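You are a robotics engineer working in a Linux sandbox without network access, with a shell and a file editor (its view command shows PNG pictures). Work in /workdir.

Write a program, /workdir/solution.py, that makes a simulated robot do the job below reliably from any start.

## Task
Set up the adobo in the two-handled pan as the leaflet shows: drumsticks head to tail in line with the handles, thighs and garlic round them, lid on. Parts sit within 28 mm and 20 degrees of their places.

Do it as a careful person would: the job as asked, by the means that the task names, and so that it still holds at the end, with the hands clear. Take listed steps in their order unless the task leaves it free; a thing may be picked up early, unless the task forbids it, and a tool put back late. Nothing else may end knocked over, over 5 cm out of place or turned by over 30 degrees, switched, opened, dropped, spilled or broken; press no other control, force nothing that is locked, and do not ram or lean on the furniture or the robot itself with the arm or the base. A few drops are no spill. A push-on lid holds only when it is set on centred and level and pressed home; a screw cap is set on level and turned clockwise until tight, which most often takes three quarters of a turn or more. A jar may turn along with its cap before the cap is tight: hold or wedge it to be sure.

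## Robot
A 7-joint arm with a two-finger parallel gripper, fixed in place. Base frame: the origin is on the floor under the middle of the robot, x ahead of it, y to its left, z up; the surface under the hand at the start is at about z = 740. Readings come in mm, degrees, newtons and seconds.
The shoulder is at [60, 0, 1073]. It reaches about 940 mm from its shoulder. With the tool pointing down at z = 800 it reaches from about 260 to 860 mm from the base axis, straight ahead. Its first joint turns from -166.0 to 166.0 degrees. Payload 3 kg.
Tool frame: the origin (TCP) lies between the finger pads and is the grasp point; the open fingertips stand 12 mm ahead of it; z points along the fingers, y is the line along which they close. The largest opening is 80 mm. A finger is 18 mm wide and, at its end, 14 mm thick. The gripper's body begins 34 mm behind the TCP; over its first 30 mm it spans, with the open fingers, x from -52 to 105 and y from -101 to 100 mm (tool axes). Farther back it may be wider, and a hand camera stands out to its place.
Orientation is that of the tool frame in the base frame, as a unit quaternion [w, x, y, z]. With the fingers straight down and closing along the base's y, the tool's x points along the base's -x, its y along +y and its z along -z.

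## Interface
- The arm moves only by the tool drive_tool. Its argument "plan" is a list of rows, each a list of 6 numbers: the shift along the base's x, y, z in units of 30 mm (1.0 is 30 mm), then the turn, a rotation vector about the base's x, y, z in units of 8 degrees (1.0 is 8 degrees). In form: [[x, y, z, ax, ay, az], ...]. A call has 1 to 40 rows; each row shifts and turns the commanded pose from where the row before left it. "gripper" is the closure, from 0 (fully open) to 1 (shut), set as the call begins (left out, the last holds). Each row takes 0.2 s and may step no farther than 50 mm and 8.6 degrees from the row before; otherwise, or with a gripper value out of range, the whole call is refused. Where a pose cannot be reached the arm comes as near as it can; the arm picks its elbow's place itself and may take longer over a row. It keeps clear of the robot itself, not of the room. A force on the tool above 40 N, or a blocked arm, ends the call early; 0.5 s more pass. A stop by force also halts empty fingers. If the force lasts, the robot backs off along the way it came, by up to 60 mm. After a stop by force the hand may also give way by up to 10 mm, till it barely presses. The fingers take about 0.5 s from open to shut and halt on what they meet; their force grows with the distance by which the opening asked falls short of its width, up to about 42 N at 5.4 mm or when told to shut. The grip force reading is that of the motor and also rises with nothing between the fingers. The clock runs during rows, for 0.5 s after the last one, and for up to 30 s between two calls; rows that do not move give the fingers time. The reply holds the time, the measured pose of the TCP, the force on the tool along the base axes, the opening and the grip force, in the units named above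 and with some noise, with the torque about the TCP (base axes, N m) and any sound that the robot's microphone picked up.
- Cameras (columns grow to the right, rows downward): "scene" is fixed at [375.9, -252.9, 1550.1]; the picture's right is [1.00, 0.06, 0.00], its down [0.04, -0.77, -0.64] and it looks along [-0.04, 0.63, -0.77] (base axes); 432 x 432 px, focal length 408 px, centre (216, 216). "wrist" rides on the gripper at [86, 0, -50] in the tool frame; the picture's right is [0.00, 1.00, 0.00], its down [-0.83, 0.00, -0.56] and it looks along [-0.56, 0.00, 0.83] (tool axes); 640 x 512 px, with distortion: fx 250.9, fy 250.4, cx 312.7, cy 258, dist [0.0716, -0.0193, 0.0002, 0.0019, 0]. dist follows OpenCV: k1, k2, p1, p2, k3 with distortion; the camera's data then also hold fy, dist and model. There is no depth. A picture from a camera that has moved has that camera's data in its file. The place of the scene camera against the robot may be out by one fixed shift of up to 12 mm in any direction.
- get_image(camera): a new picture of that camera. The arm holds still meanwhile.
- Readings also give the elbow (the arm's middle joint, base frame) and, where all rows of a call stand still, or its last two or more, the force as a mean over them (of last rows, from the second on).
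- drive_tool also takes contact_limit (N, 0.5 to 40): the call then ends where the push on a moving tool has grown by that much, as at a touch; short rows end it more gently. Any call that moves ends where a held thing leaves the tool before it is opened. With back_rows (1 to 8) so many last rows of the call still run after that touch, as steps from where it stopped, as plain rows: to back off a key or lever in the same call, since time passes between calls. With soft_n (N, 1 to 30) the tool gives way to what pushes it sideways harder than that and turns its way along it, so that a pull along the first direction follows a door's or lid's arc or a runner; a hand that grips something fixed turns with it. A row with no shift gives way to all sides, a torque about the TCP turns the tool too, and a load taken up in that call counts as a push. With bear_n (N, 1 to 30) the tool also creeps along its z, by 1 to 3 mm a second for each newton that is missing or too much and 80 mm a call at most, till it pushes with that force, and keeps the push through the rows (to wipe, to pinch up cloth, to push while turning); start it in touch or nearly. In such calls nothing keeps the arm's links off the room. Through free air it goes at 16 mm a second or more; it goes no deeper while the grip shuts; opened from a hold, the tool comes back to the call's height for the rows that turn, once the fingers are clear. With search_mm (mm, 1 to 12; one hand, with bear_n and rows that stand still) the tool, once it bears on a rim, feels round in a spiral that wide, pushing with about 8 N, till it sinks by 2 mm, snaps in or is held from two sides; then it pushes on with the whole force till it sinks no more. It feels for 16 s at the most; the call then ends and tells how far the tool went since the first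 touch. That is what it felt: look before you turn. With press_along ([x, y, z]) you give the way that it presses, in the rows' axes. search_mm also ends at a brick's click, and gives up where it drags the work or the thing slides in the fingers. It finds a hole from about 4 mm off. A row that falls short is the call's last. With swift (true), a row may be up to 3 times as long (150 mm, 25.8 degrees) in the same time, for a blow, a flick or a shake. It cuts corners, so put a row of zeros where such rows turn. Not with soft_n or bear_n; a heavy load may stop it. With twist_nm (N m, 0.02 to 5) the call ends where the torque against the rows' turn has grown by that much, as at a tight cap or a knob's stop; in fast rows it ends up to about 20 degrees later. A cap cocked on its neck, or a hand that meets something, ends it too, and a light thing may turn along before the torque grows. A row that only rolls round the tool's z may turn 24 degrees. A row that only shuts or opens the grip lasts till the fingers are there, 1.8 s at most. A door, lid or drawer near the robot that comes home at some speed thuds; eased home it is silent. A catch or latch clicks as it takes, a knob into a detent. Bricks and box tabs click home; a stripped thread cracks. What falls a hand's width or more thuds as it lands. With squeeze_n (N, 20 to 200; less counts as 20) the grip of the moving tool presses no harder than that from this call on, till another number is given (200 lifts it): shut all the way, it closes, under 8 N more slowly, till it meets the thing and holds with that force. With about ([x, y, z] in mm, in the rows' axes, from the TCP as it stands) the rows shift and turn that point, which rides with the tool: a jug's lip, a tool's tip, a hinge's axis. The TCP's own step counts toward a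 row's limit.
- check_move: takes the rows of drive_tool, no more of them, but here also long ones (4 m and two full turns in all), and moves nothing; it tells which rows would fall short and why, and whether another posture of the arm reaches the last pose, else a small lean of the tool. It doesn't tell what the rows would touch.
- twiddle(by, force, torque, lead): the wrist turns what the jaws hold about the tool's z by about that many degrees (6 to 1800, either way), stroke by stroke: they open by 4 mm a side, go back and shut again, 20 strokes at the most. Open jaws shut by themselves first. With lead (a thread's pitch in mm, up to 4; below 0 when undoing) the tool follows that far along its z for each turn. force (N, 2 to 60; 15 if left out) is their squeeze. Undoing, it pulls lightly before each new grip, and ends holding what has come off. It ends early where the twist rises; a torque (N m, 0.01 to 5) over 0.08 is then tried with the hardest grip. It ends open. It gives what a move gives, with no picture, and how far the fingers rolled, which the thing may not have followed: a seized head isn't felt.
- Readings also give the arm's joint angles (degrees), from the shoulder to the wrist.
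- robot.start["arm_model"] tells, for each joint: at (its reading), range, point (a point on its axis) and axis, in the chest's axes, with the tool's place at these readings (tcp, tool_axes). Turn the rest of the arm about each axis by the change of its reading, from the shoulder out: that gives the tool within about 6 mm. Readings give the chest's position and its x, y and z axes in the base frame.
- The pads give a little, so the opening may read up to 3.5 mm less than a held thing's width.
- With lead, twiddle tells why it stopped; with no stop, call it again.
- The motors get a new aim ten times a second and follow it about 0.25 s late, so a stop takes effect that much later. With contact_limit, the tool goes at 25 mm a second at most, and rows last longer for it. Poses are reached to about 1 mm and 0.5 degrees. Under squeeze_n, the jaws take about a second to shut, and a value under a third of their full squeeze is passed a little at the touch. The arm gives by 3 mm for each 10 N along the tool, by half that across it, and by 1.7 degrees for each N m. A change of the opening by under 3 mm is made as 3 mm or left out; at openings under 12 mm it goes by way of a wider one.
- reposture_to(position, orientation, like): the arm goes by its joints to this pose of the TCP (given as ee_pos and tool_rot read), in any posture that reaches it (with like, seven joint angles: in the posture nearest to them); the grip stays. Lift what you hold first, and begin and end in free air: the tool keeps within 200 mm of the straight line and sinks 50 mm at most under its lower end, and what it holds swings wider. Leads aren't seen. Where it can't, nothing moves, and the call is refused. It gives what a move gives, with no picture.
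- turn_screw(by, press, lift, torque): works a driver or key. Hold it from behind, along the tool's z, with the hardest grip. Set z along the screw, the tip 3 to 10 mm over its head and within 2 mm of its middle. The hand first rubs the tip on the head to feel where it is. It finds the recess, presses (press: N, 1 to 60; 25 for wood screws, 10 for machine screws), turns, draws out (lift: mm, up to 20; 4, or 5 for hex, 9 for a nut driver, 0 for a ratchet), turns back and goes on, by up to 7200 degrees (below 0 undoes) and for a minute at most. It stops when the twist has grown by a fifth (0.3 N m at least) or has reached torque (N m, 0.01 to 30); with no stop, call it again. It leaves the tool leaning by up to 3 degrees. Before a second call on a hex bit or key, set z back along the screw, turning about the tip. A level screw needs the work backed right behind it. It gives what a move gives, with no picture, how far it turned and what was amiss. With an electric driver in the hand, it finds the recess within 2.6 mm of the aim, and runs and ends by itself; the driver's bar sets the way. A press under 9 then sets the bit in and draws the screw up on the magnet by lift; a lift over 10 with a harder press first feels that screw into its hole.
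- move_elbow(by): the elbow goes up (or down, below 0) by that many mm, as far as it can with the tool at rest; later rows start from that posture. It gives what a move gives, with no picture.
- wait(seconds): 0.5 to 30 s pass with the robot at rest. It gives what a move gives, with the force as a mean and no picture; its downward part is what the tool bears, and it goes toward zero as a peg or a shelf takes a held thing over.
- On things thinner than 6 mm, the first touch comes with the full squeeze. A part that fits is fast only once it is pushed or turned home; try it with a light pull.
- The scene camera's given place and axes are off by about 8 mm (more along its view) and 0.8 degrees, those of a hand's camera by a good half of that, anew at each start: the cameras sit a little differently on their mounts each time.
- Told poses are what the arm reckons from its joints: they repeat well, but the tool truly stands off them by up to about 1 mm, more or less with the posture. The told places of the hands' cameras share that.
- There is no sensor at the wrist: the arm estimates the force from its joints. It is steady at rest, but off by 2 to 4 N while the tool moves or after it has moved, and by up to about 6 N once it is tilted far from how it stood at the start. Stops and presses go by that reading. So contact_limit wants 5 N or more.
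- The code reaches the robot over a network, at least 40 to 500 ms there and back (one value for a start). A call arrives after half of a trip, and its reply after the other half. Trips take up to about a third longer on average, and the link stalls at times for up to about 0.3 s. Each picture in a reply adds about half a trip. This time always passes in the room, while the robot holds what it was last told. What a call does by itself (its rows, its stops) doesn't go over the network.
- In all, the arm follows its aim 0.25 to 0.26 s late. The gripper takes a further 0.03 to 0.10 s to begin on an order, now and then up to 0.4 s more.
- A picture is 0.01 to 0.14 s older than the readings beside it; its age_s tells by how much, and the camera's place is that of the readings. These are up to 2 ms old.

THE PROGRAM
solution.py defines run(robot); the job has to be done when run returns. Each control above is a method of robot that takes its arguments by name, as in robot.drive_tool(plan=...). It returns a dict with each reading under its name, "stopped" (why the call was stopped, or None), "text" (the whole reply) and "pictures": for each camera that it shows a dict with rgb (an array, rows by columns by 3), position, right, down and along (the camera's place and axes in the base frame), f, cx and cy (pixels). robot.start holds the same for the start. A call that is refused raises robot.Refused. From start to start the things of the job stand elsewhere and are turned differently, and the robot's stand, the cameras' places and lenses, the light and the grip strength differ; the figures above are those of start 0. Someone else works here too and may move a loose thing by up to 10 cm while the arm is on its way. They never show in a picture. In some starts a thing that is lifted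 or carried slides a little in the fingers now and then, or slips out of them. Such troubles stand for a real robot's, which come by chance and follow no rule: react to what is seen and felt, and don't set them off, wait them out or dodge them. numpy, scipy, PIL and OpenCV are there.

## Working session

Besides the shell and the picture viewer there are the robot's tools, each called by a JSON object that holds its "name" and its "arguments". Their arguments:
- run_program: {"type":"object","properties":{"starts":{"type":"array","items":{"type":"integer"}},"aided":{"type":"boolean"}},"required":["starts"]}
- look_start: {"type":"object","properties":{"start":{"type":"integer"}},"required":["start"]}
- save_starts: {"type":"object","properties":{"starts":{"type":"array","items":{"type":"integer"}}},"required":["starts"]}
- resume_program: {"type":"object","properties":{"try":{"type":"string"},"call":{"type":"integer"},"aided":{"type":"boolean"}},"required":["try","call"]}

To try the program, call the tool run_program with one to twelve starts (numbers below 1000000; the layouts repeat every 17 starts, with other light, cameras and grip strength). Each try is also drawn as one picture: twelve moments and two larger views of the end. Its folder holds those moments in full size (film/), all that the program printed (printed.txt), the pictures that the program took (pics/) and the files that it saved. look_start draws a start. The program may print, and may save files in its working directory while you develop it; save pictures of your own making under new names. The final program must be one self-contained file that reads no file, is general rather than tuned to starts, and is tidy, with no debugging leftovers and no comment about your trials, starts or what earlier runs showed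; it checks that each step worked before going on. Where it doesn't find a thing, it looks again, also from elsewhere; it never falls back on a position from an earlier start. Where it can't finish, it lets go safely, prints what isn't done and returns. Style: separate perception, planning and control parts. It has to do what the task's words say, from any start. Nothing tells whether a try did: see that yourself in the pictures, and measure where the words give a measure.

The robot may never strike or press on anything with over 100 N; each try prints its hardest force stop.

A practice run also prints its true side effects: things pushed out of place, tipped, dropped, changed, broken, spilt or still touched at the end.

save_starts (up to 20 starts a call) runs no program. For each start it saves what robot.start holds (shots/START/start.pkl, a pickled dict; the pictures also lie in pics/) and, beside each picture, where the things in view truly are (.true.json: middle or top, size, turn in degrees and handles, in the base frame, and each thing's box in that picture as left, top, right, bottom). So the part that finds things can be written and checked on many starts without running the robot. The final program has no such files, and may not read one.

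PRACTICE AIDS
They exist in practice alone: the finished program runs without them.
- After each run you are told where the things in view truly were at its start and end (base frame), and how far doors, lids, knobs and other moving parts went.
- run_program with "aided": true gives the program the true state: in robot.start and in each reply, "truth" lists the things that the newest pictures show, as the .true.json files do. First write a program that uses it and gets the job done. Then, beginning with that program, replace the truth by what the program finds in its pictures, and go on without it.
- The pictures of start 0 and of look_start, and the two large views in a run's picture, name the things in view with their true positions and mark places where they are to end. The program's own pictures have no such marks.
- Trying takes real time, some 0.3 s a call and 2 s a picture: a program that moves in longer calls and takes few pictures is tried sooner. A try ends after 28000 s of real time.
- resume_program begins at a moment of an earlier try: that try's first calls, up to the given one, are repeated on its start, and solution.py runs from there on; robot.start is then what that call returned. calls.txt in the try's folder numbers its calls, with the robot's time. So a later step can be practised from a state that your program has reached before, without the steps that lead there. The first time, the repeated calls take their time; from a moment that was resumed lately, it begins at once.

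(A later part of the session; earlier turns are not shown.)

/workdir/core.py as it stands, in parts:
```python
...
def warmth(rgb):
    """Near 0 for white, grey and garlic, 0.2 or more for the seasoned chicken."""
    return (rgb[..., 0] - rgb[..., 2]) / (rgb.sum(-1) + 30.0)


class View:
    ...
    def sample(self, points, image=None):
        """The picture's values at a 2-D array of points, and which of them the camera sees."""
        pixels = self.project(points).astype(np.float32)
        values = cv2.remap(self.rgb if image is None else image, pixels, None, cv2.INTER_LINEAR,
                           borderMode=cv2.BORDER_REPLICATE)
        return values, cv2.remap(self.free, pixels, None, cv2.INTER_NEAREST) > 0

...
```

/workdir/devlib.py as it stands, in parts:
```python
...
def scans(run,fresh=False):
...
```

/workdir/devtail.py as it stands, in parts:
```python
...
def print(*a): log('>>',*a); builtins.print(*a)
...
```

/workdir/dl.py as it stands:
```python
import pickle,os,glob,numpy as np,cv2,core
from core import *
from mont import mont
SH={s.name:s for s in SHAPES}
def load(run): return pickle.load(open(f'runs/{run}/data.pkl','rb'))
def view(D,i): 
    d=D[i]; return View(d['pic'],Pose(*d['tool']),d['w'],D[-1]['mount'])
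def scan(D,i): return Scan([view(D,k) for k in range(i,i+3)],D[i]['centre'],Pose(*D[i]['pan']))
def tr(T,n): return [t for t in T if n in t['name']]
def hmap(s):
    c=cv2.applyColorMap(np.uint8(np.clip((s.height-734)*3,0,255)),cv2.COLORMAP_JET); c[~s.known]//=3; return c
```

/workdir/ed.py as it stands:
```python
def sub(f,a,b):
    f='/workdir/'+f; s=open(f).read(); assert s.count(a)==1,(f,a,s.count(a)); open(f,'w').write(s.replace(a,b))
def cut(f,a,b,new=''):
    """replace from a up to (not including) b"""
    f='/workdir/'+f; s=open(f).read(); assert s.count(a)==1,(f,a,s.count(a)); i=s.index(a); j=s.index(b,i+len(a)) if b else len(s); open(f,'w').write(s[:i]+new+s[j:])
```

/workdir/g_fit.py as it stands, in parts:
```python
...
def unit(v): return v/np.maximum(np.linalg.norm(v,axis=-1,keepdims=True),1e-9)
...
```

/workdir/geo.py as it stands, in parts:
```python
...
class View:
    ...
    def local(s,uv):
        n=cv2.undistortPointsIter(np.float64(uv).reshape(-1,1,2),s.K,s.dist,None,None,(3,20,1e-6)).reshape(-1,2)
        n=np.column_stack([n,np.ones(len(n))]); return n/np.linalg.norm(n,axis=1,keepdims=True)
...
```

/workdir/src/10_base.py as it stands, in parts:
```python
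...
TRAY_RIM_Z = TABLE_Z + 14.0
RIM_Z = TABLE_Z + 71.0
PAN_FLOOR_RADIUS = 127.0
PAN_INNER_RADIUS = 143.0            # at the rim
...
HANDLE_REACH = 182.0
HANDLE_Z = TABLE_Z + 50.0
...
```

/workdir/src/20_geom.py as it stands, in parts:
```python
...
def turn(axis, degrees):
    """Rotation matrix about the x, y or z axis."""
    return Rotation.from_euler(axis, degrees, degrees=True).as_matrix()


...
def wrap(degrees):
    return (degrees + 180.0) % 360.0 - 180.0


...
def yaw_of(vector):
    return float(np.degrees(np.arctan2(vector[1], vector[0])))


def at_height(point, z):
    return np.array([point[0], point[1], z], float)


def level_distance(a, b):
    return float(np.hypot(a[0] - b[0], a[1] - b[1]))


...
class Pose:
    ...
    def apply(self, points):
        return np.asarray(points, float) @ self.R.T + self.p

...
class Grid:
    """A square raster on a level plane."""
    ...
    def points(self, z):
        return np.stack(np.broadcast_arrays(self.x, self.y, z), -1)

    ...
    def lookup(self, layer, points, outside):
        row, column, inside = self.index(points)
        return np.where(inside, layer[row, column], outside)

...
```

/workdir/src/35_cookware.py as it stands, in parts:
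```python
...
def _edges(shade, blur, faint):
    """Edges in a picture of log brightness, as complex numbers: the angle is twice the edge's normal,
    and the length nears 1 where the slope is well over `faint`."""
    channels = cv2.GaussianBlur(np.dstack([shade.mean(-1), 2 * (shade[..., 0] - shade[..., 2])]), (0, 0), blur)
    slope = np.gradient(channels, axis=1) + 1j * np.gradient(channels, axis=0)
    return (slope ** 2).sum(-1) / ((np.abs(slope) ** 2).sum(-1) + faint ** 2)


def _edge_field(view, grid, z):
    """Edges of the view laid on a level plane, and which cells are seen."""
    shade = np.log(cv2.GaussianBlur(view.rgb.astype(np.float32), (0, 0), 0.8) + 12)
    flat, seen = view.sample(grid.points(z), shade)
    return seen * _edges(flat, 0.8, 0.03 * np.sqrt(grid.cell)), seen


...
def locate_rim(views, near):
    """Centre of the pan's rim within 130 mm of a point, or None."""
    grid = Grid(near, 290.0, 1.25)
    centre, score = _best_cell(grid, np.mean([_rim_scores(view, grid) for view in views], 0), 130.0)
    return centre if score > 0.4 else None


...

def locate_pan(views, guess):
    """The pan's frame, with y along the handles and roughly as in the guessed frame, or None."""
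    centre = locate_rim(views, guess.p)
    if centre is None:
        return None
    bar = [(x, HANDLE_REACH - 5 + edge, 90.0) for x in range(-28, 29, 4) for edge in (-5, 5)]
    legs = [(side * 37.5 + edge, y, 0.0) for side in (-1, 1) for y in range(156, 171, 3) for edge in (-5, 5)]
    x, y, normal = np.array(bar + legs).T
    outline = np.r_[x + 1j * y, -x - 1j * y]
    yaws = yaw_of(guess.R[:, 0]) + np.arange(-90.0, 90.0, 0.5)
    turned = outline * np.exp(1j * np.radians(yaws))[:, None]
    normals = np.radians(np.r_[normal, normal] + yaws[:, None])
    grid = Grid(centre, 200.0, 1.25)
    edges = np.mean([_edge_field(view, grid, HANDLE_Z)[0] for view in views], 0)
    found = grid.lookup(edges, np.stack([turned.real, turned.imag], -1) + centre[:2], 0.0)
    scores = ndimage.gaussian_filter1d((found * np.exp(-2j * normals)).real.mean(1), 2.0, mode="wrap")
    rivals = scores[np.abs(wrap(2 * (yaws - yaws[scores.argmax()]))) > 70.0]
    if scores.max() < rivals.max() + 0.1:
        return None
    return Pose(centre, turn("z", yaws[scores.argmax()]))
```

View /workdir/tmp/a.png

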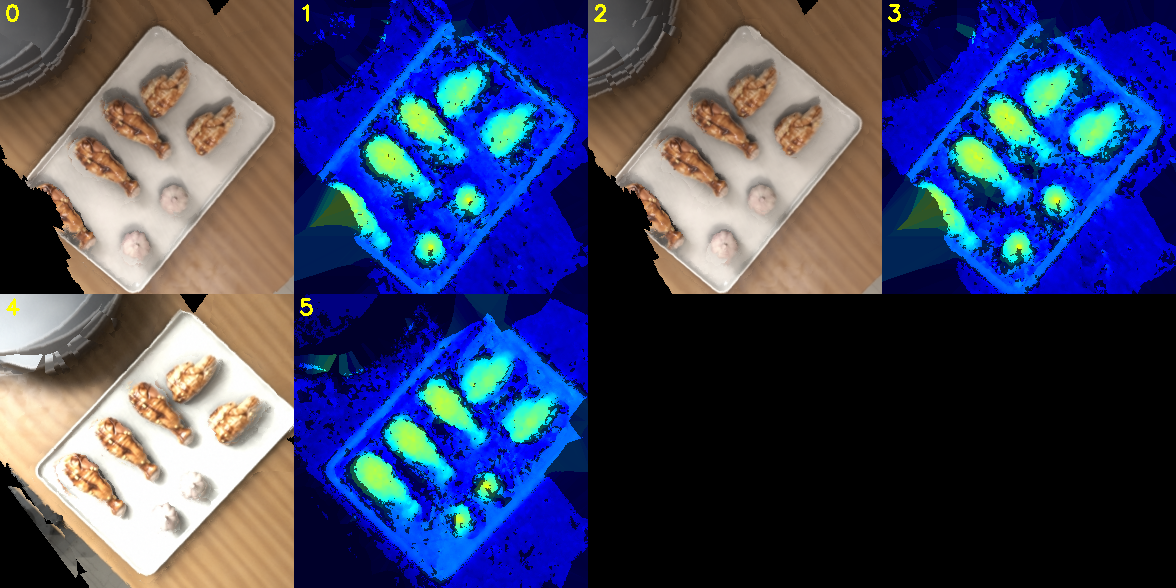

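```bash
cd /workdir && python3 - <<'E'
from ed import *
sub('src/10_base.py','''PAN_FLOOR_RADIUS = 127.0''','''TRAY_SIZE = (240.0, 340.0)
PAN_FLOOR_RADIUS = 127.0''')
sub('src/20_geom.py','''def at_height(point, z):''','''def unit(vectors):
    return vectors / np.maximum(np.linalg.norm(vectors, axis=-1, keepdims=True), 1e-9)


def at_height(point, z):''')
s=open('src/20_geom.py').read().rstrip('\n')+'''


def tray_outline(inset, spacing):
    """Points along the tray's four sides, `inset` from its edge, in its own frame, and the angles of their normals."""
    half = np.array(TRAY_SIZE) / 2 - inset
    sides = [(1j ** k * (half[k % 2] + 1j * along), 90.0 * k)
             for k in range(4) for along in np.arange(-half[1 - k % 2], half[1 - k % 2], spacing)]
    return tuple(map(np.array, zip(*sides)))
'''
open('src/20_geom.py','w').write(s)
cut('src/35_cookware.py','def locate_pan(views, guess):',None,'''def _outline_scores(grid, edges, outline, normals, centres, yaws):
    """How well an outline (complex points with their normals' angles) lies on the edges, by centre and yaw."""
    placed = centres[:, :2] @ (1, 1j) + (outline * np.exp(1j * np.radians(yaws))[:, None])[..., None]
    found = grid.lookup(edges, np.stack([placed.real, placed.imag], -1), 0.0)
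    return (found * np.exp(-2j * np.radians(normals + yaws[:, None]))[..., None]).real.mean(1).T


def locate_pan(views, guess):
    """The pan's frame, with y along the handles and roughly as in the guessed frame, or None."""
    centre = locate_rim(views, guess.p)
    if centre is None:
        return None
    bar = [(x, HANDLE_REACH - 5 + edge, 90.0) for x in range(-28, 29, 4) for edge in (-5, 5)]
    legs = [(side * 37.5 + edge, y, 0.0) for side in (-1, 1) for y in range(156, 171, 3) for edge in (-5, 5)]
    x, y, normal = np.array(bar + legs).T
    yaws = yaw_of(guess.R[:, 0]) + np.arange(-90.0, 90.0, 0.5)
    grid = Grid(centre, 200.0, 1.25)
    edges = np.mean([_edge_field(view, grid, HANDLE_Z)[0] for view in views], 0)
    scores = _outline_scores(grid, edges, np.r_[x + 1j * y, -x - 1j * y], np.r_[normal, normal], centre[None], yaws)[0]
    scores = ndimage.gaussian_filter1d(scores, 2.0, mode="wrap")
    rivals = scores[np.abs(wrap(2 * (yaws - yaws[scores.argmax()]))) > 70.0]
    if scores.max() < rivals.max() + 0.1:
        return None
    return Pose(centre, turn("z", yaws[scores.argmax()]))


def locate_tray(views, near):
    """The tray's frame, with y along its long side, if it lies within some 140 mm of a point; else None."""
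    grid = Grid(near, 360.0, 1.25)
    warm, seen = [], []
    for view in views:
        rgb, visible = view.sample(grid.points(TRAY_RIM_Z))
        warm.append(visible * np.minimum(warmth(rgb.astype(float)), 0.2))
        seen.append(visible)
    centre, yaw, score = at_height(near, 0.0), 0.0, 0.0
    for reach, cell, swing, step in ((140.0, 7.0, 90.0, 3.0), (7.0, 1.0, 3.0, 0.25)):
        edges = sum(_edge_field(view, grid, TRAY_RIM_Z, 0.5 * cell / grid.cell + 0.6)[0] for view in views)
        centres, yaws = Grid(centre, reach, cell).points(0.0).reshape(-1, 3), yaw + np.arange(-swing, swing, step)
        scores = _outline_scores(grid, edges / np.maximum(sum(seen), 1), *tray_outline(0.0, 24.0), centres, yaws)
        best = np.unravel_index(scores.argmax(), scores.shape)
        centre, yaw, score = centres[best[0]], yaws[best[1]], scores[best]
    return Pose(centre, turn("z", yaw)) if score > 0.5 else None
''')
sub('src/35_cookware.py','''    warm, seen = [], []
    for view in views:
        rgb, visible = view.sample(grid.points(TRAY_RIM_Z))
        warm.append(visible * np.minimum(warmth(rgb.astype(float)), 0.2))
        seen.append(visible)
''','')
sub('src/35_cookware.py','''        edges = sum(_edge_field(view, grid, TRAY_RIM_Z, 0.5 * cell / grid.cell + 0.6)[0] for view in views)
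''','''        edges, seen = map(sum, zip(*(_edge_field(view, grid, TRAY_RIM_Z, 0.4 * cell + 0.6) for view in views)))
''')
sub('src/35_cookware.py','edges / np.maximum(sum(seen), 1)','edges / np.maximum(seen, 1)')
sub('src/35_cookware.py','def _edge_field(view, grid, z):','def _edge_field(view, grid, z, blur=0.8):')
sub('src/35_cookware.py','_edges(flat, 0.8, 0.03 * np.sqrt(grid.cell))','_edges(flat, blur, 0.03 * np.sqrt(grid.cell * 0.8 / blur))')
E
python3 build.py && cat > t_tray.py <<'E'
from dl import *
import devlib,time
sc=[]
o=core._outline_scores
def w(*a):
    r=o(*a); sc.append(round(r.max(),2)); return r
core._outline_scores=w
prof=[]
for r in devlib.RUNS:
    for k in (0,3,6):
        s,T=devlib.scans(r)[k]; t=tr(T,'tray')
        if not t: continue
        t=t[0]; t0=time.time(); P=locate_tray(s.views,s.grid.centre); d=level_distance(t['centre'],s.grid.centre)
        print(r[-2:],k,round(d),None if P is None else ((P.p-t['centre'])[:2].round(1),round(wrap(2*(yaw_of(P.R[:,0])-t['yaw']))/2,1)),sc,round(time.time()-t0,1)); sc.clear()
        if k==0 and P:
            row=[]
            for inset in range(-4,22,2):
                q=tray_outline(inset,3)[0]; X=P.apply(np.column_stack([q.real,q.imag,0*q.real])); row.append(np.nanmedian(s.grid.lookup(np.where(s.known,s.height,np.nan),X,np.nan)))
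            prof.append(row)
print(np.median(prof,0).round())
for r in sorted(glob.glob('runs/013_*')):
    D=load(r[5:]); P=locate_tray([view(D,i) for i in (6,7,8)],D[6]['centre']); print(r[-2:],P and (P.p[:2].round(),round(yaw_of(P.R[:,0]))),sc,end='; '); sc.clear()
E
python3 t_tray.py | sed 's/np.float64//g; s/array//g'
```

```text
17 0 24 (([-1.7,  0.5]), 0.5) [(0.85), (0.87)] 1.7
17 3 131 (([-1.1,  1.6]), 0.8) [(0.8), (0.81)] 1.3
17 6 312 None [(0.38), (0.35)] 1.4
19 0 23 (([0.7, 0.4]), 0.2) [(0.78), (0.84)] 1.4
19 3 304 None [(0.38), (0.34)] 1.3
19 6 304 None [(0.39), (0.32)] 1.4
22 0 46 (([ 0.1, -0.4]), -0.2) [(0.85), (0.87)] 1.4
22 3 323 None [(0.38), (0.28)] 1.2
22 6 102 (([0.4, 0.7]), 0.0) [(0.85), (0.86)] 1.4
26 0 34 (([-1.7, -0.3]), 0.0) [(0.84), (0.87)] 1.5
26 3 306 (([-181.7,  162.7]), -2.2) [(0.49), (0.51)] 1.1
26 6 304 (([-180.7,  161.7]), -1.8) [(0.5), (0.53)] 1.5
28 0 20 (([-1. ,  0.1]), 0.5) [(0.86), (0.87)] 1.6
28 3 309 None [(0.37), (0.33)] 1.4
28 6 308 None [(0.39), (0.33)] 1.6
30 0 35 (([-1.7,  1.1]), 0.2) [(0.84), (0.87)] 1.6
30 3 330 None [(0.4), (0.39)] 1.4
30 6 330 None [(0.42), (0.45)] 1.5
32 0 27 (([-1.3,  0.4]), -0.2) [(0.88), (0.88)] 1.8
32 3 326 None [(0.43), (0.45)] 1.6
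32 6 324 None [(0.47), (0.45)] 1.6
33 0 39 (([-1. , -0.6]), 0.0) [(0.85), (0.87)] 1.8
33 3 319 None [(0.47), (0.46)] 1.5
33 6 319 (([-181.1,  162.4]), 0.2) [(0.53), (0.51)] 1.3
[752. 753. 754. 754. 753. 752. 750. 749. 748. 748. 748. 748. 749.]
36 (([546., 254.]), -40) [(0.82), (0.87)]; 37 (([494., 211.]), -45) [(0.84), (0.86)]; 38 (([493., 211.]), -45) [(0.85), (0.86)]; 39 (([546., 298.]), -52) [(0.85), (0.87)]; 40 (([507., 218.]), -47) [(0.85), (0.87)]; 41 (([618., 317.]), -40) [(0.85), (0.88)]; 42 (([577., 211.]), -44) [(0.85), (0.86)]; 43 (([508., 307.]), -43) [(0.85), (0.87)]; 44 (([562., 357.]), -50) [(0.83), (0.86)]; 45 (([ 502., -117.]), 87) [(0.87), (0.86)]; 46 (([531., 192.]), -46) [(0.84), (0.86)]; 47 (([ 609., -226.]), -89) [(0.86), (0.88)]; 
```

```bash
cd /workdir; wc -l src/*; cat build.py
```

```text
   43 src/10_base.py
  133 src/20_geom.py
  111 src/25_shapes.py
  164 src/30_view.py
  145 src/35_cookware.py
  188 src/40_pieces.py
  107 src/45_scene.py
   70 src/50_viewplan.py
  270 src/55_plan.py
   61 src/57_choose.py
  129 src/60_arm.py
   80 src/65_lookout.py
  133 src/68_handling.py
   87 src/70_job.py
 1721 total
import glob,sys
s=''.join(open(f).read() for f in sorted(glob.glob('/workdir/src/*.py')))
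open('/workdir/core.py','w').write(s)
if len(sys.argv)>1:
    open('/workdir/solution.py','w').write(s+(open(sys.argv[1]).read() if sys.argv[1]!='final' else ''))
```

```bash
cd /workdir; cat src/10_base.py src/20_geom.py src/25_shapes.py src/30_view.py
```

```text
"""Lay out the adobo in the two-handled pan as the leaflet shows, then put the lid on.

Parts of this file: known shapes, geometry, perception, planning, control and the job itself.
Lengths are in mm, angles in degrees and forces in N, all in the robot's base frame unless noted.
"""
from dataclasses import dataclass, field, replace
from itertools import combinations, islice, permutations, product

import cv2
import numpy as np
from scipy import ndimage
from scipy.interpolate import PchipInterpolator
from scipy.optimize import least_squares
from scipy.signal import fftconvolve
from scipy.spatial import cKDTree
from scipy.spatial.transform import Rotation

# ======================================================================================
# Known shapes and places
# ======================================================================================

PLACE_TOLERANCE = 28.0
ANGLE_TOLERANCE = 20.0

TABLE_Z = 740.0
FLOOR_Z = TABLE_Z + 4.0             # the inside of the tray and of the pan
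TRAY_RIM_Z = TABLE_Z + 14.0
RIM_Z = TABLE_Z + 71.0
TRAY_SIZE = (240.0, 340.0)
PAN_FLOOR_RADIUS = 127.0
PAN_INNER_RADIUS = 143.0            # at the rim
PAN_OUTER_RADIUS = 147.0
HANDLE_REACH = 182.0
HANDLE_Z = TABLE_Z + 50.0
LID_RADIUS = 150.0
LID_HEIGHT = 63.0
LID_FLANGE = 7.5                    # how far the lid's foot sinks into the pan
KNOB_RADIUS = 19.5

SHOULDER = np.array([60.0, 0.0, 0.0])
SHOULDER_Z = 1073.0
CAMERA_IN_TOOL = np.array([86.0, 0.0, -50.0])
FULL_OPENING = 80.0


# ======================================================================================
# Geometry
# ======================================================================================

UP = np.array([0.0, 0.0, 1.0])
FINGERS_DOWN = np.diag([-1.0, 1.0, -1.0])


def turn(axis, degrees):
    """Rotation matrix about the x, y or z axis."""
    return Rotation.from_euler(axis, degrees, degrees=True).as_matrix()


def from_rotvec(degrees):
    return Rotation.from_rotvec(degrees, degrees=True).as_matrix()


def to_rotvec(matrix):
    return Rotation.from_matrix(matrix).as_rotvec(degrees=True)


def wrap(degrees):
    return (degrees + 180.0) % 360.0 - 180.0


def heading(degrees):
    return np.array([np.cos(np.radians(degrees)), np.sin(np.radians(degrees)), 0.0])


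def yaw_of(vector):
    return float(np.degrees(np.arctan2(vector[1], vector[0])))


def unit(vectors):
    return vectors / np.maximum(np.linalg.norm(vectors, axis=-1, keepdims=True), 1e-9)


def at_height(point, z):
    return np.array([point[0], point[1], z], float)


def level_distance(a, b):
    return float(np.hypot(a[0] - b[0], a[1] - b[1]))


def azimuth(point):
    """Direction of a point as seen from the arm's first joint."""
    return yaw_of(at_height(point, 0.0) - SHOULDER)


def hand_axes(yaw, pitch=0.0, roll=0.0):
    """Tool axes. At zero the fingers point down and the camera looks along +x; a positive pitch
    points the fingers away from the camera, and roll leans the hand along its closing line."""
    return turn("z", yaw) @ turn("y", -pitch) @ turn("x", roll) @ FINGERS_DOWN


@dataclass
class Pose:
    p: np.ndarray
    R: np.ndarray

    def __matmul__(self, other):
        return Pose(self.p + self.R @ other.p, self.R @ other.R)

    def inverse(self):
        return Pose(-self.R.T @ self.p, self.R.T)

    def apply(self, points):
        return np.asarray(points, float) @ self.R.T + self.p

    def shifted(self, by):
        return Pose(self.p + by, self.R)

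    def raised_to(self, z):
        return Pose(at_height(self.p, z), self.R)


def hand_angles(pose):
    """Yaw, pitch and roll of a tool pose, with the yaw unwound to where the wrist can be."""
    yaw, pitch, roll = Rotation.from_matrix(pose.R @ FINGERS_DOWN).as_euler("ZYX", degrees=True)
    middle = azimuth(pose.p) + 45.0
    return np.array([middle + wrap(yaw - middle), -pitch, roll])


class Grid:
    """A square raster on a level plane."""

    def __init__(self, centre, half, cell):
        self.centre, self.cell = at_height(centre, 0.0), cell
        self.origin = np.array(centre[:2], float) - half
        self.size = int(2 * half / cell) + 1
        steps = np.arange(self.size) * cell
        self.x, self.y = np.meshgrid(self.origin[0] + steps, self.origin[1] + steps)

    def points(self, z):
        return np.stack(np.broadcast_arrays(self.x, self.y, z), -1)

    def index(self, points):
        """Row and column of the cells under the points, and whether they lie on the raster."""
        cells = np.rint((points[..., :2] - self.origin) / self.cell).astype(int)
        inside = ((cells >= 0) & (cells < self.size)).all(-1)
        cells = cells.clip(0, self.size - 1)
        return cells[..., 1], cells[..., 0], inside

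    def lookup(self, layer, points, outside):
        row, column, inside = self.index(points)
        return np.where(inside, layer[row, column], outside)

    def top_of(self, points):
        """The highest of the points over each cell, -inf where there is none."""
        row, column, inside = self.index(points)
        top = np.full(self.x.shape, -np.inf)
        np.maximum.at(top, (row[inside], column[inside]), points[inside][:, 2])
        return top

    def distance_to(self, point):
        return np.hypot(self.x - point[0], self.y - point[1])


def disc(radius):
    """Round footprint for filters; the radius is in cells."""
    steps = np.arange(-int(radius), int(radius) + 1)
    return (np.hypot(*np.meshgrid(steps, steps)) <= radius + 1e-6).astype(np.uint8)


def tray_outline(inset, spacing):
    """Points along the tray's four sides, `inset` from its edge, in its own frame, and the angles of their normals."""
    half = np.array(TRAY_SIZE) / 2 - inset
    sides = [(1j ** k * (half[k % 2] + 1j * along), 90.0 * k)
             for k in range(4) for along in np.arange(-half[1 - k % 2], half[1 - k % 2], spacing)]
    return tuple(map(np.array, zip(*sides)))


class Shape:
    """A piece of food as a skin of points round its middle, lying as it does on the tray.

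    Each section is (place on the long axis, left, right, bottom, top at the left, top at the right),
    and `roundness` runs from 1 for an ellipse toward 0 for a box. `rolls` are the turns about x
    from which the search for a piece's pose begins."""

    def __init__(self, name, sections, roundness, rolls, standing=False):
        self.name, self.rolls, self.standing = name, rolls, standing
        table = np.array(sections, float)
        along = np.interp(np.linspace(0, len(table) - 1, 12 * len(table)), np.arange(len(table)), table[:, 0])
        left, right, bottom, top_left, top_right = PchipInterpolator(table[:, 0], table[:, 1:])(along).T[..., None]
        angle = np.linspace(0.0, 2 * np.pi, 120, endpoint=False)
        across, up = (0.5 + 0.5 * np.sign(v) * np.abs(v) ** roundness for v in (np.cos(angle), np.sin(angle)))
        top = top_left + (top_right - top_left) * across
        skin = np.stack(np.broadcast_arrays(along[:, None], left + (right - left) * across, bottom + (top - bottom) * up), -1)
        normals = np.cross(np.roll(skin, -1, 1) - np.roll(skin, 1, 1), np.gradient(skin, axis=0))
        order = [1, 2, 0] if standing else [0, 1, 2]
        self.skin = skin.reshape(-1, 3)[:, order]
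        self.rest_height = np.ptp(self.skin[:, 2]) / 2
        self.skin[:, 2] -= self.skin[:, 2].min() + self.rest_height
        self.skin_normals = (normals / np.linalg.norm(normals, axis=-1, keepdims=True)).reshape(-1, 3)[:, order]
        self.points, self.normals = self._thinned(2.6)
        self.balance = np.average(skin.mean(1)[:, order], 0, ((right - left) * (top - bottom)).mean(1) * np.gradient(along))
        self.balance[2] -= self.rest_height
        self._tree = cKDTree(self.points)

    def _thinned(self, spacing):
        tree, wanted = cKDTree(self.skin), np.ones(len(self.skin), bool)
        for index in range(len(self.skin)):
            if wanted[index]:
                wanted[tree.query_ball_point(self.skin[index], spacing)] = False
                wanted[index] = True
        return self.skin[wanted], self.skin_normals[wanted]

    def depth(self, points):
        """How far points in the shape's own frame lie under its skin; negative outside."""
        distance, nearest = self._tree.query(points)
        return distance * np.sign(((self.points[nearest] - points) * self.normals[nearest]).sum(-1))


DRUMSTICK = Shape("drumstick", [  # the bone points along +x
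    (-61, -3, 1, 15, 19, 19), (-58, -13, 11, 7, 33, 24), (-52, -18, 16, 2, 33, 31), (-42, -20, 20, 1, 36, 37),
    (-30, -23, 21, 0, 39, 37), (-18, -23, 21, 0, 38, 38), (-6, -20, 18, 1, 36, 35), (6, -15, 17, 2, 34, 32),
    (18, -11, 15, 2, 29, 29), (30, -9, 10, 2, 21, 27), (39, -9, 9, 2, 20, 21), (48, -13, 11, 0, 20, 23),
    (55, -10, 9, 2, 18, 20), (60, -2, 2, 8, 12, 12)], 0.88, rolls=(0, 45, -45, 93, -93, 125, -125, 180))
THIGH = Shape("thigh", [  # the narrow end points along +x
    (-45, -9, -6, 12, 15, 15), (-42, -16, 1, 5, 21, 25), (-36, -18, 15, 1, 31, 19), (-26, -24, 26, 0, 35, 21),
    (-12, -26.5, 26.5, 0, 35, 24), (0, -26, 23, 0, 36, 25), (12, -26.5, 17.5, 0, 34, 23), (20, -25, 6, 1, 30, 29),
    (30, -22.5, 2.5, 1, 25, 26), (40, -15, -1, 3, 20, 19), (45, -9, -6, 9, 12, 12)], 0.78, rolls=(0, 40, -40, 161, -161))
GARLIC = Shape("garlic", [(z, -r, r, -r, r, r) for z, r in (  # the stem points along +z
    (0, 1), (0.5, 8), (4, 16), (9, 20), (15, 21.3), (21, 19), (26, 15), (30, 10), (33, 5), (36, 3.8), (40.5, 3.3),
    (41, 0.5))], 1.0, rolls=(0, 25, 50, 80, 110), standing=True)


@dataclass(eq=False)
class Piece:
    """A piece of food where it was seen."""
    shape: Shape
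    pose: Pose
    match: float = 1.0

    @property
    def tilt(self):
        return float(np.degrees(np.arccos(np.clip(self.pose.R[2, 2], -1, 1))))

    @property
    def points(self):
        return self.pose.apply(self.shape.points)

    def settled(self):
        """The piece made level if it lies on a floor right side up, as nearly as a scan can tell."""
        rest = FLOOR_Z + self.shape.rest_height
        if self.tilt > (16.0 if self.shape.standing else 9.0) or not -7.0 < self.pose.p[2] - rest < 3.0:
            return self
        return replace(self, pose=Pose(at_height(self.pose.p, rest), turn("z", yaw_of(self.pose.R[:, 0]))))

    def overlap(self, other):
        """Share of this piece's skin that lies on or within the other piece."""
        return float(np.mean(other.shape.depth(other.pose.inverse().apply(self.points)) > -1.0))


@dataclass(frozen=True)
class Slot:
    """A place on the leaflet, in the pan's frame: y runs along the handles. `aim` is where the piece
    is set down, a little off the place where that makes room for the fingers."""
    shape: Shape
    place: tuple
    yaw: float
    aim: tuple

    def misfit(self, piece, pan):
        """How far a piece is off this place, as a share of what the task allows."""
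        local = pan.inverse() @ piece.pose
        distance = np.linalg.norm(local.p - (*self.place, FLOOR_Z + self.shape.rest_height))
        angle = piece.tilt if self.shape.standing else np.linalg.norm(to_rotvec(local.R @ turn("z", -self.yaw)))
        return float(max(distance / PLACE_TOLERANCE, angle / ANGLE_TOLERANCE))


LEAFLET = (
    Slot(DRUMSTICK, (0, 0), -90.0, (0, 0)),
    Slot(DRUMSTICK, (-50, 0), 90.0, (-56, 0)),
    Slot(DRUMSTICK, (50, 0), 90.0, (56, 0)),
    Slot(THIGH, (0, 92), 0.0, (0, 93)),
    Slot(THIGH, (0, -92), 180.0, (0, -93)),
    Slot(GARLIC, (-100, 0), 0.0, (-103, 0)),
    Slot(GARLIC, (100, 0), 0.0, (103, 0)),
)
SHAPES = (DRUMSTICK, THIGH, GARLIC)


# ======================================================================================
# Perception: pictures, camera calibration and height maps
# ======================================================================================

def warmth(rgb):
    """Near 0 for white, grey and garlic, 0.2 or more for the seasoned chicken."""
    return (rgb[..., 0] - rgb[..., 2]) / (rgb.sum(-1) + 30.0)


class View:
    """A wrist picture with its camera. `mount` corrects the camera's told place and axes."""

    def __init__(self, picture, tool, opening, mount):
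        self.rgb = np.ascontiguousarray(picture["rgb"])
        self.tool, self.opening = tool, opening
        axes = np.column_stack([picture["right"], picture["down"], picture["along"]])
        self.told = Pose(np.array(picture["position"], float), Rotation.from_matrix(axes).as_matrix())
        self.K = np.array([[picture["f"], 0.0, picture["cx"]],
                           [0.0, picture.get("fy", picture["f"]), picture["cy"]], [0.0, 0.0, 1.0]])
        self.dist = np.array(picture.get("dist", np.zeros(5)), float)
        self.camera = self.corrected(mount)
        self.free = self._not_hidden_by_hand()

    def corrected(self, mount):
        return self.told @ Pose(mount[:3], from_rotvec(mount[3:]))

    def project(self, points):
        local = (points - self.camera.p) @ self.camera.R
        depth = np.maximum(local[..., 2], 1e-3)
        x, y = (local[..., 0] / depth).clip(-3, 3), (local[..., 1] / depth).clip(-3, 3)
        k1, k2, p1, p2, k3 = self.dist
        r2 = np.minimum(x * x + y * y, 3.0)
        gain = 1 + r2 * (k1 + r2 * (k2 + r2 * k3))
        u = x * gain + 2 * p1 * x * y + p2 * (r2 + 2 * x * x)
        v = y * gain + 2 * p2 * x * y + p1 * (r2 + 2 * y * y)
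        return np.stack([self.K[0, 0] * u + self.K[0, 2], self.K[1, 1] * v + self.K[1, 2]], -1)

    def sample(self, points, image=None):
        """The picture's values at a 2-D array of points, and which of them the camera sees."""
        pixels = self.project(points).astype(np.float32)
        values = cv2.remap(self.rgb if image is None else image, pixels, None, cv2.INTER_LINEAR,
                           borderMode=cv2.BORDER_REPLICATE)
        return values, cv2.remap(self.free, pixels, None, cv2.INTER_NEAREST) > 0

    def _not_hidden_by_hand(self):
        free = np.ones(self.rgb.shape[:2], np.uint8)
        free[-36:] = 0
        for side in (-1, 1):
            corners = [(x, side * (self.opening / 2 + y), z) for x in (-13, 13)
                       for y, z in ((-4, 13), (18, 13), (30, -22), (-4, -34), (30, -34))]
            outline = cv2.convexHull(self.project(self.tool.apply(corners)).astype(np.int32))
            cv2.fillConvexPoly(free, outline, 0)
        return free


def _features(view, grid):
    """Keypoints of the view laid flat on the table: level places, sight lines and descriptors."""
    flat, seen = view.sample(grid.points(FLOOR_Z + 15))
    mask = cv2.erode(seen.astype(np.uint8), disc(8))
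    sift = cv2.SIFT_create(1500, contrastThreshold=0.02)
    keypoints, descriptors = sift.detectAndCompute(cv2.cvtColor(flat, cv2.COLOR_RGB2GRAY), mask)
    if len(keypoints) < 2:
        return None
    places = (np.array([k.pt for k in keypoints]) - 0.25) * grid.cell + grid.origin
    rays = np.column_stack([places, np.full(len(places), FLOOR_Z + 15)]) - view.camera.p
    return places, rays @ view.camera.R / np.linalg.norm(rays, axis=1)[:, None], descriptors


def calibrate_mount(views, centre):
    """How the wrist camera sits on its mount (shift and turn), from points seen in several views.
    Gives None if the views do not agree on enough points."""
    grid = Grid(centre, 400.0, 1.0)
    features = [_features(view, grid) for view in views]
    matches = []
    for i, j in combinations(range(len(views)), 2):
        if features[i] is None or features[j] is None:
            continue
        if np.linalg.norm(views[i].told.p - views[j].told.p) < 40:
            continue
        (places_i, rays_i, marks_i), (places_j, rays_j, marks_j) = features[i], features[j]
        for best, second in cv2.BFMatcher().knnMatch(marks_i, marks_j, 2):
            a, b = best.queryIdx, best.trainIdx
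            if best.distance < 0.75 * second.distance and level_distance(places_i[a], places_j[b]) < 60:
                matches.append((i, j, rays_i[a], rays_j[b]))
    if len(matches) < 100:
        return None
    first, second, rays_first, rays_second = (np.array(column) for column in zip(*matches))

    def misses(mount):
        cameras = [view.corrected(mount) for view in views]
        places, axes = np.array([c.p for c in cameras]), np.array([c.R for c in cameras])
        normal = np.cross(np.einsum("nij,nj->ni", axes[first], rays_first),
                          np.einsum("nij,nj->ni", axes[second], rays_second))
        return ((places[second] - places[first]) * normal).sum(1) / np.linalg.norm(normal, axis=1)

    mount = np.zeros(6)
    for scale in (5.0, 1.0):
        mount = least_squares(lambda m: np.r_[misses(m) / 0.7, m[:3] / 4.0, m[3:] / 0.5], mount,
                              loss="cauchy", f_scale=scale, bounds=([-15] * 3 + [-2] * 3, [15] * 3 + [2] * 3)).x
    return mount if np.median(np.abs(misses(mount))) < 1.0 else None


def _stereo_points(left, right, centre, half):
    """Points on the surfaces that two views both show, within `half` of the centre, and which of
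    them have a warm colour."""
    along = right.camera.p - left.camera.p
    baseline = np.linalg.norm(along)
    along = along / baseline
    across = np.cross(UP, along)
    across /= np.linalg.norm(across)
    middle = at_height(centre, FLOOR_Z)
    lowest, levels = -8, 64
    plane = (middle + np.arange(-half - levels, half + 16.0)[None, :, None] * along
             + np.arange(-half, half + 0.0)[:, None, None] * across)
    images, seen = [], []
    for view in (left, right):
        shade = np.log(cv2.GaussianBlur(view.rgb.astype(np.float32), (0, 0), 0.7) + 12)
        flat, visible = view.sample(plane, shade)
        images.append(((flat - 2.4) * 80).clip(0, 255).astype(np.uint8))
        seen.append(visible)
    matcher = cv2.StereoSGBM_create(lowest, levels, 5, P1=200, P2=1600, disp12MaxDiff=1, preFilterCap=15,
                                    uniquenessRatio=8, speckleWindowSize=60, speckleRange=1,
                                    mode=cv2.STEREO_SGBM_MODE_HH)
    shift = matcher.compute(*images) / 16.0
    row, column = np.nonzero((shift >= lowest) & seen[0])
    shift = shift[row, column]
    both = seen[1][row, (column - shift).astype(int).clip(0, plane.shape[1] - 1)]
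    row, column, share = row[both], column[both], baseline / (baseline + shift[both, None])
    warm = warmth(left.sample(plane)[0][row, column].astype(float)) > 0.15
    return left.camera.p + (plane[row, column] - left.camera.p) * share, warm


def _belongs_to_pan(points, warm, pan):
    """Which points lie on the pan's wall or handles, or in the blur that stereo leaves round them."""
    x, y, z = pan.inverse().apply(points).T
    radius = np.hypot(x, y)
    wall = (radius > np.interp(z, (FLOOR_Z + 45, RIM_Z - 8), (132.0, 116.0))) & (radius < 170.0) & (z > FLOOR_Z + 45)
    handles = (radius > PAN_OUTER_RADIUS) & (np.abs(x) < 62.0) & (np.abs(y) < HANDLE_REACH + 20) & (z > FLOOR_Z + 34)
    foot = (radius > 134.0) & (radius < 152.0) & (z > FLOOR_Z + 10)
    return (wall | handles | foot) & ~(warm & (radius < PAN_INNER_RADIUS - 3))


class Scan:
    """Heights and colours of a patch of the table, without the pan's wall, from views taken side by side."""

    def __init__(self, views, centre, pan, half=220.0):
        self.views = views
        self.grid = grid = Grid(centre, half, 1.5)
        clouds = [_stereo_points(a, b, centre, half + 30) for a, b in permutations(views, 2)]
        layers = np.array([grid.top_of(points[~_belongs_to_pan(points, warm, pan)]) for points, warm in clouds])
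        layers[np.isinf(layers)] = np.nan
        agree = np.abs(layers[:, None] - layers[None]) < 2.5
        best = np.take_along_axis(agree, agree.sum(1).argmax(0)[None, None], 0)[0]
        self.votes = best.sum(0)
        self.known = self.votes >= 3
        height = np.where(best, layers, 0.0).sum(0) / np.maximum(self.votes, 1)
        nearest = ndimage.distance_transform_edt(~self.known, return_distances=False, return_indices=True)
        self.height = height[tuple(nearest)]
        colours, seen = zip(*(view.sample(grid.points(self.height)) for view in views))
        seen = np.array(seen)
        self.in_view = seen.sum(0) >= 2
        self.colour = (np.array(colours) * seen[..., None]).sum(0) / np.maximum(seen.sum(0), 1)[..., None]
```

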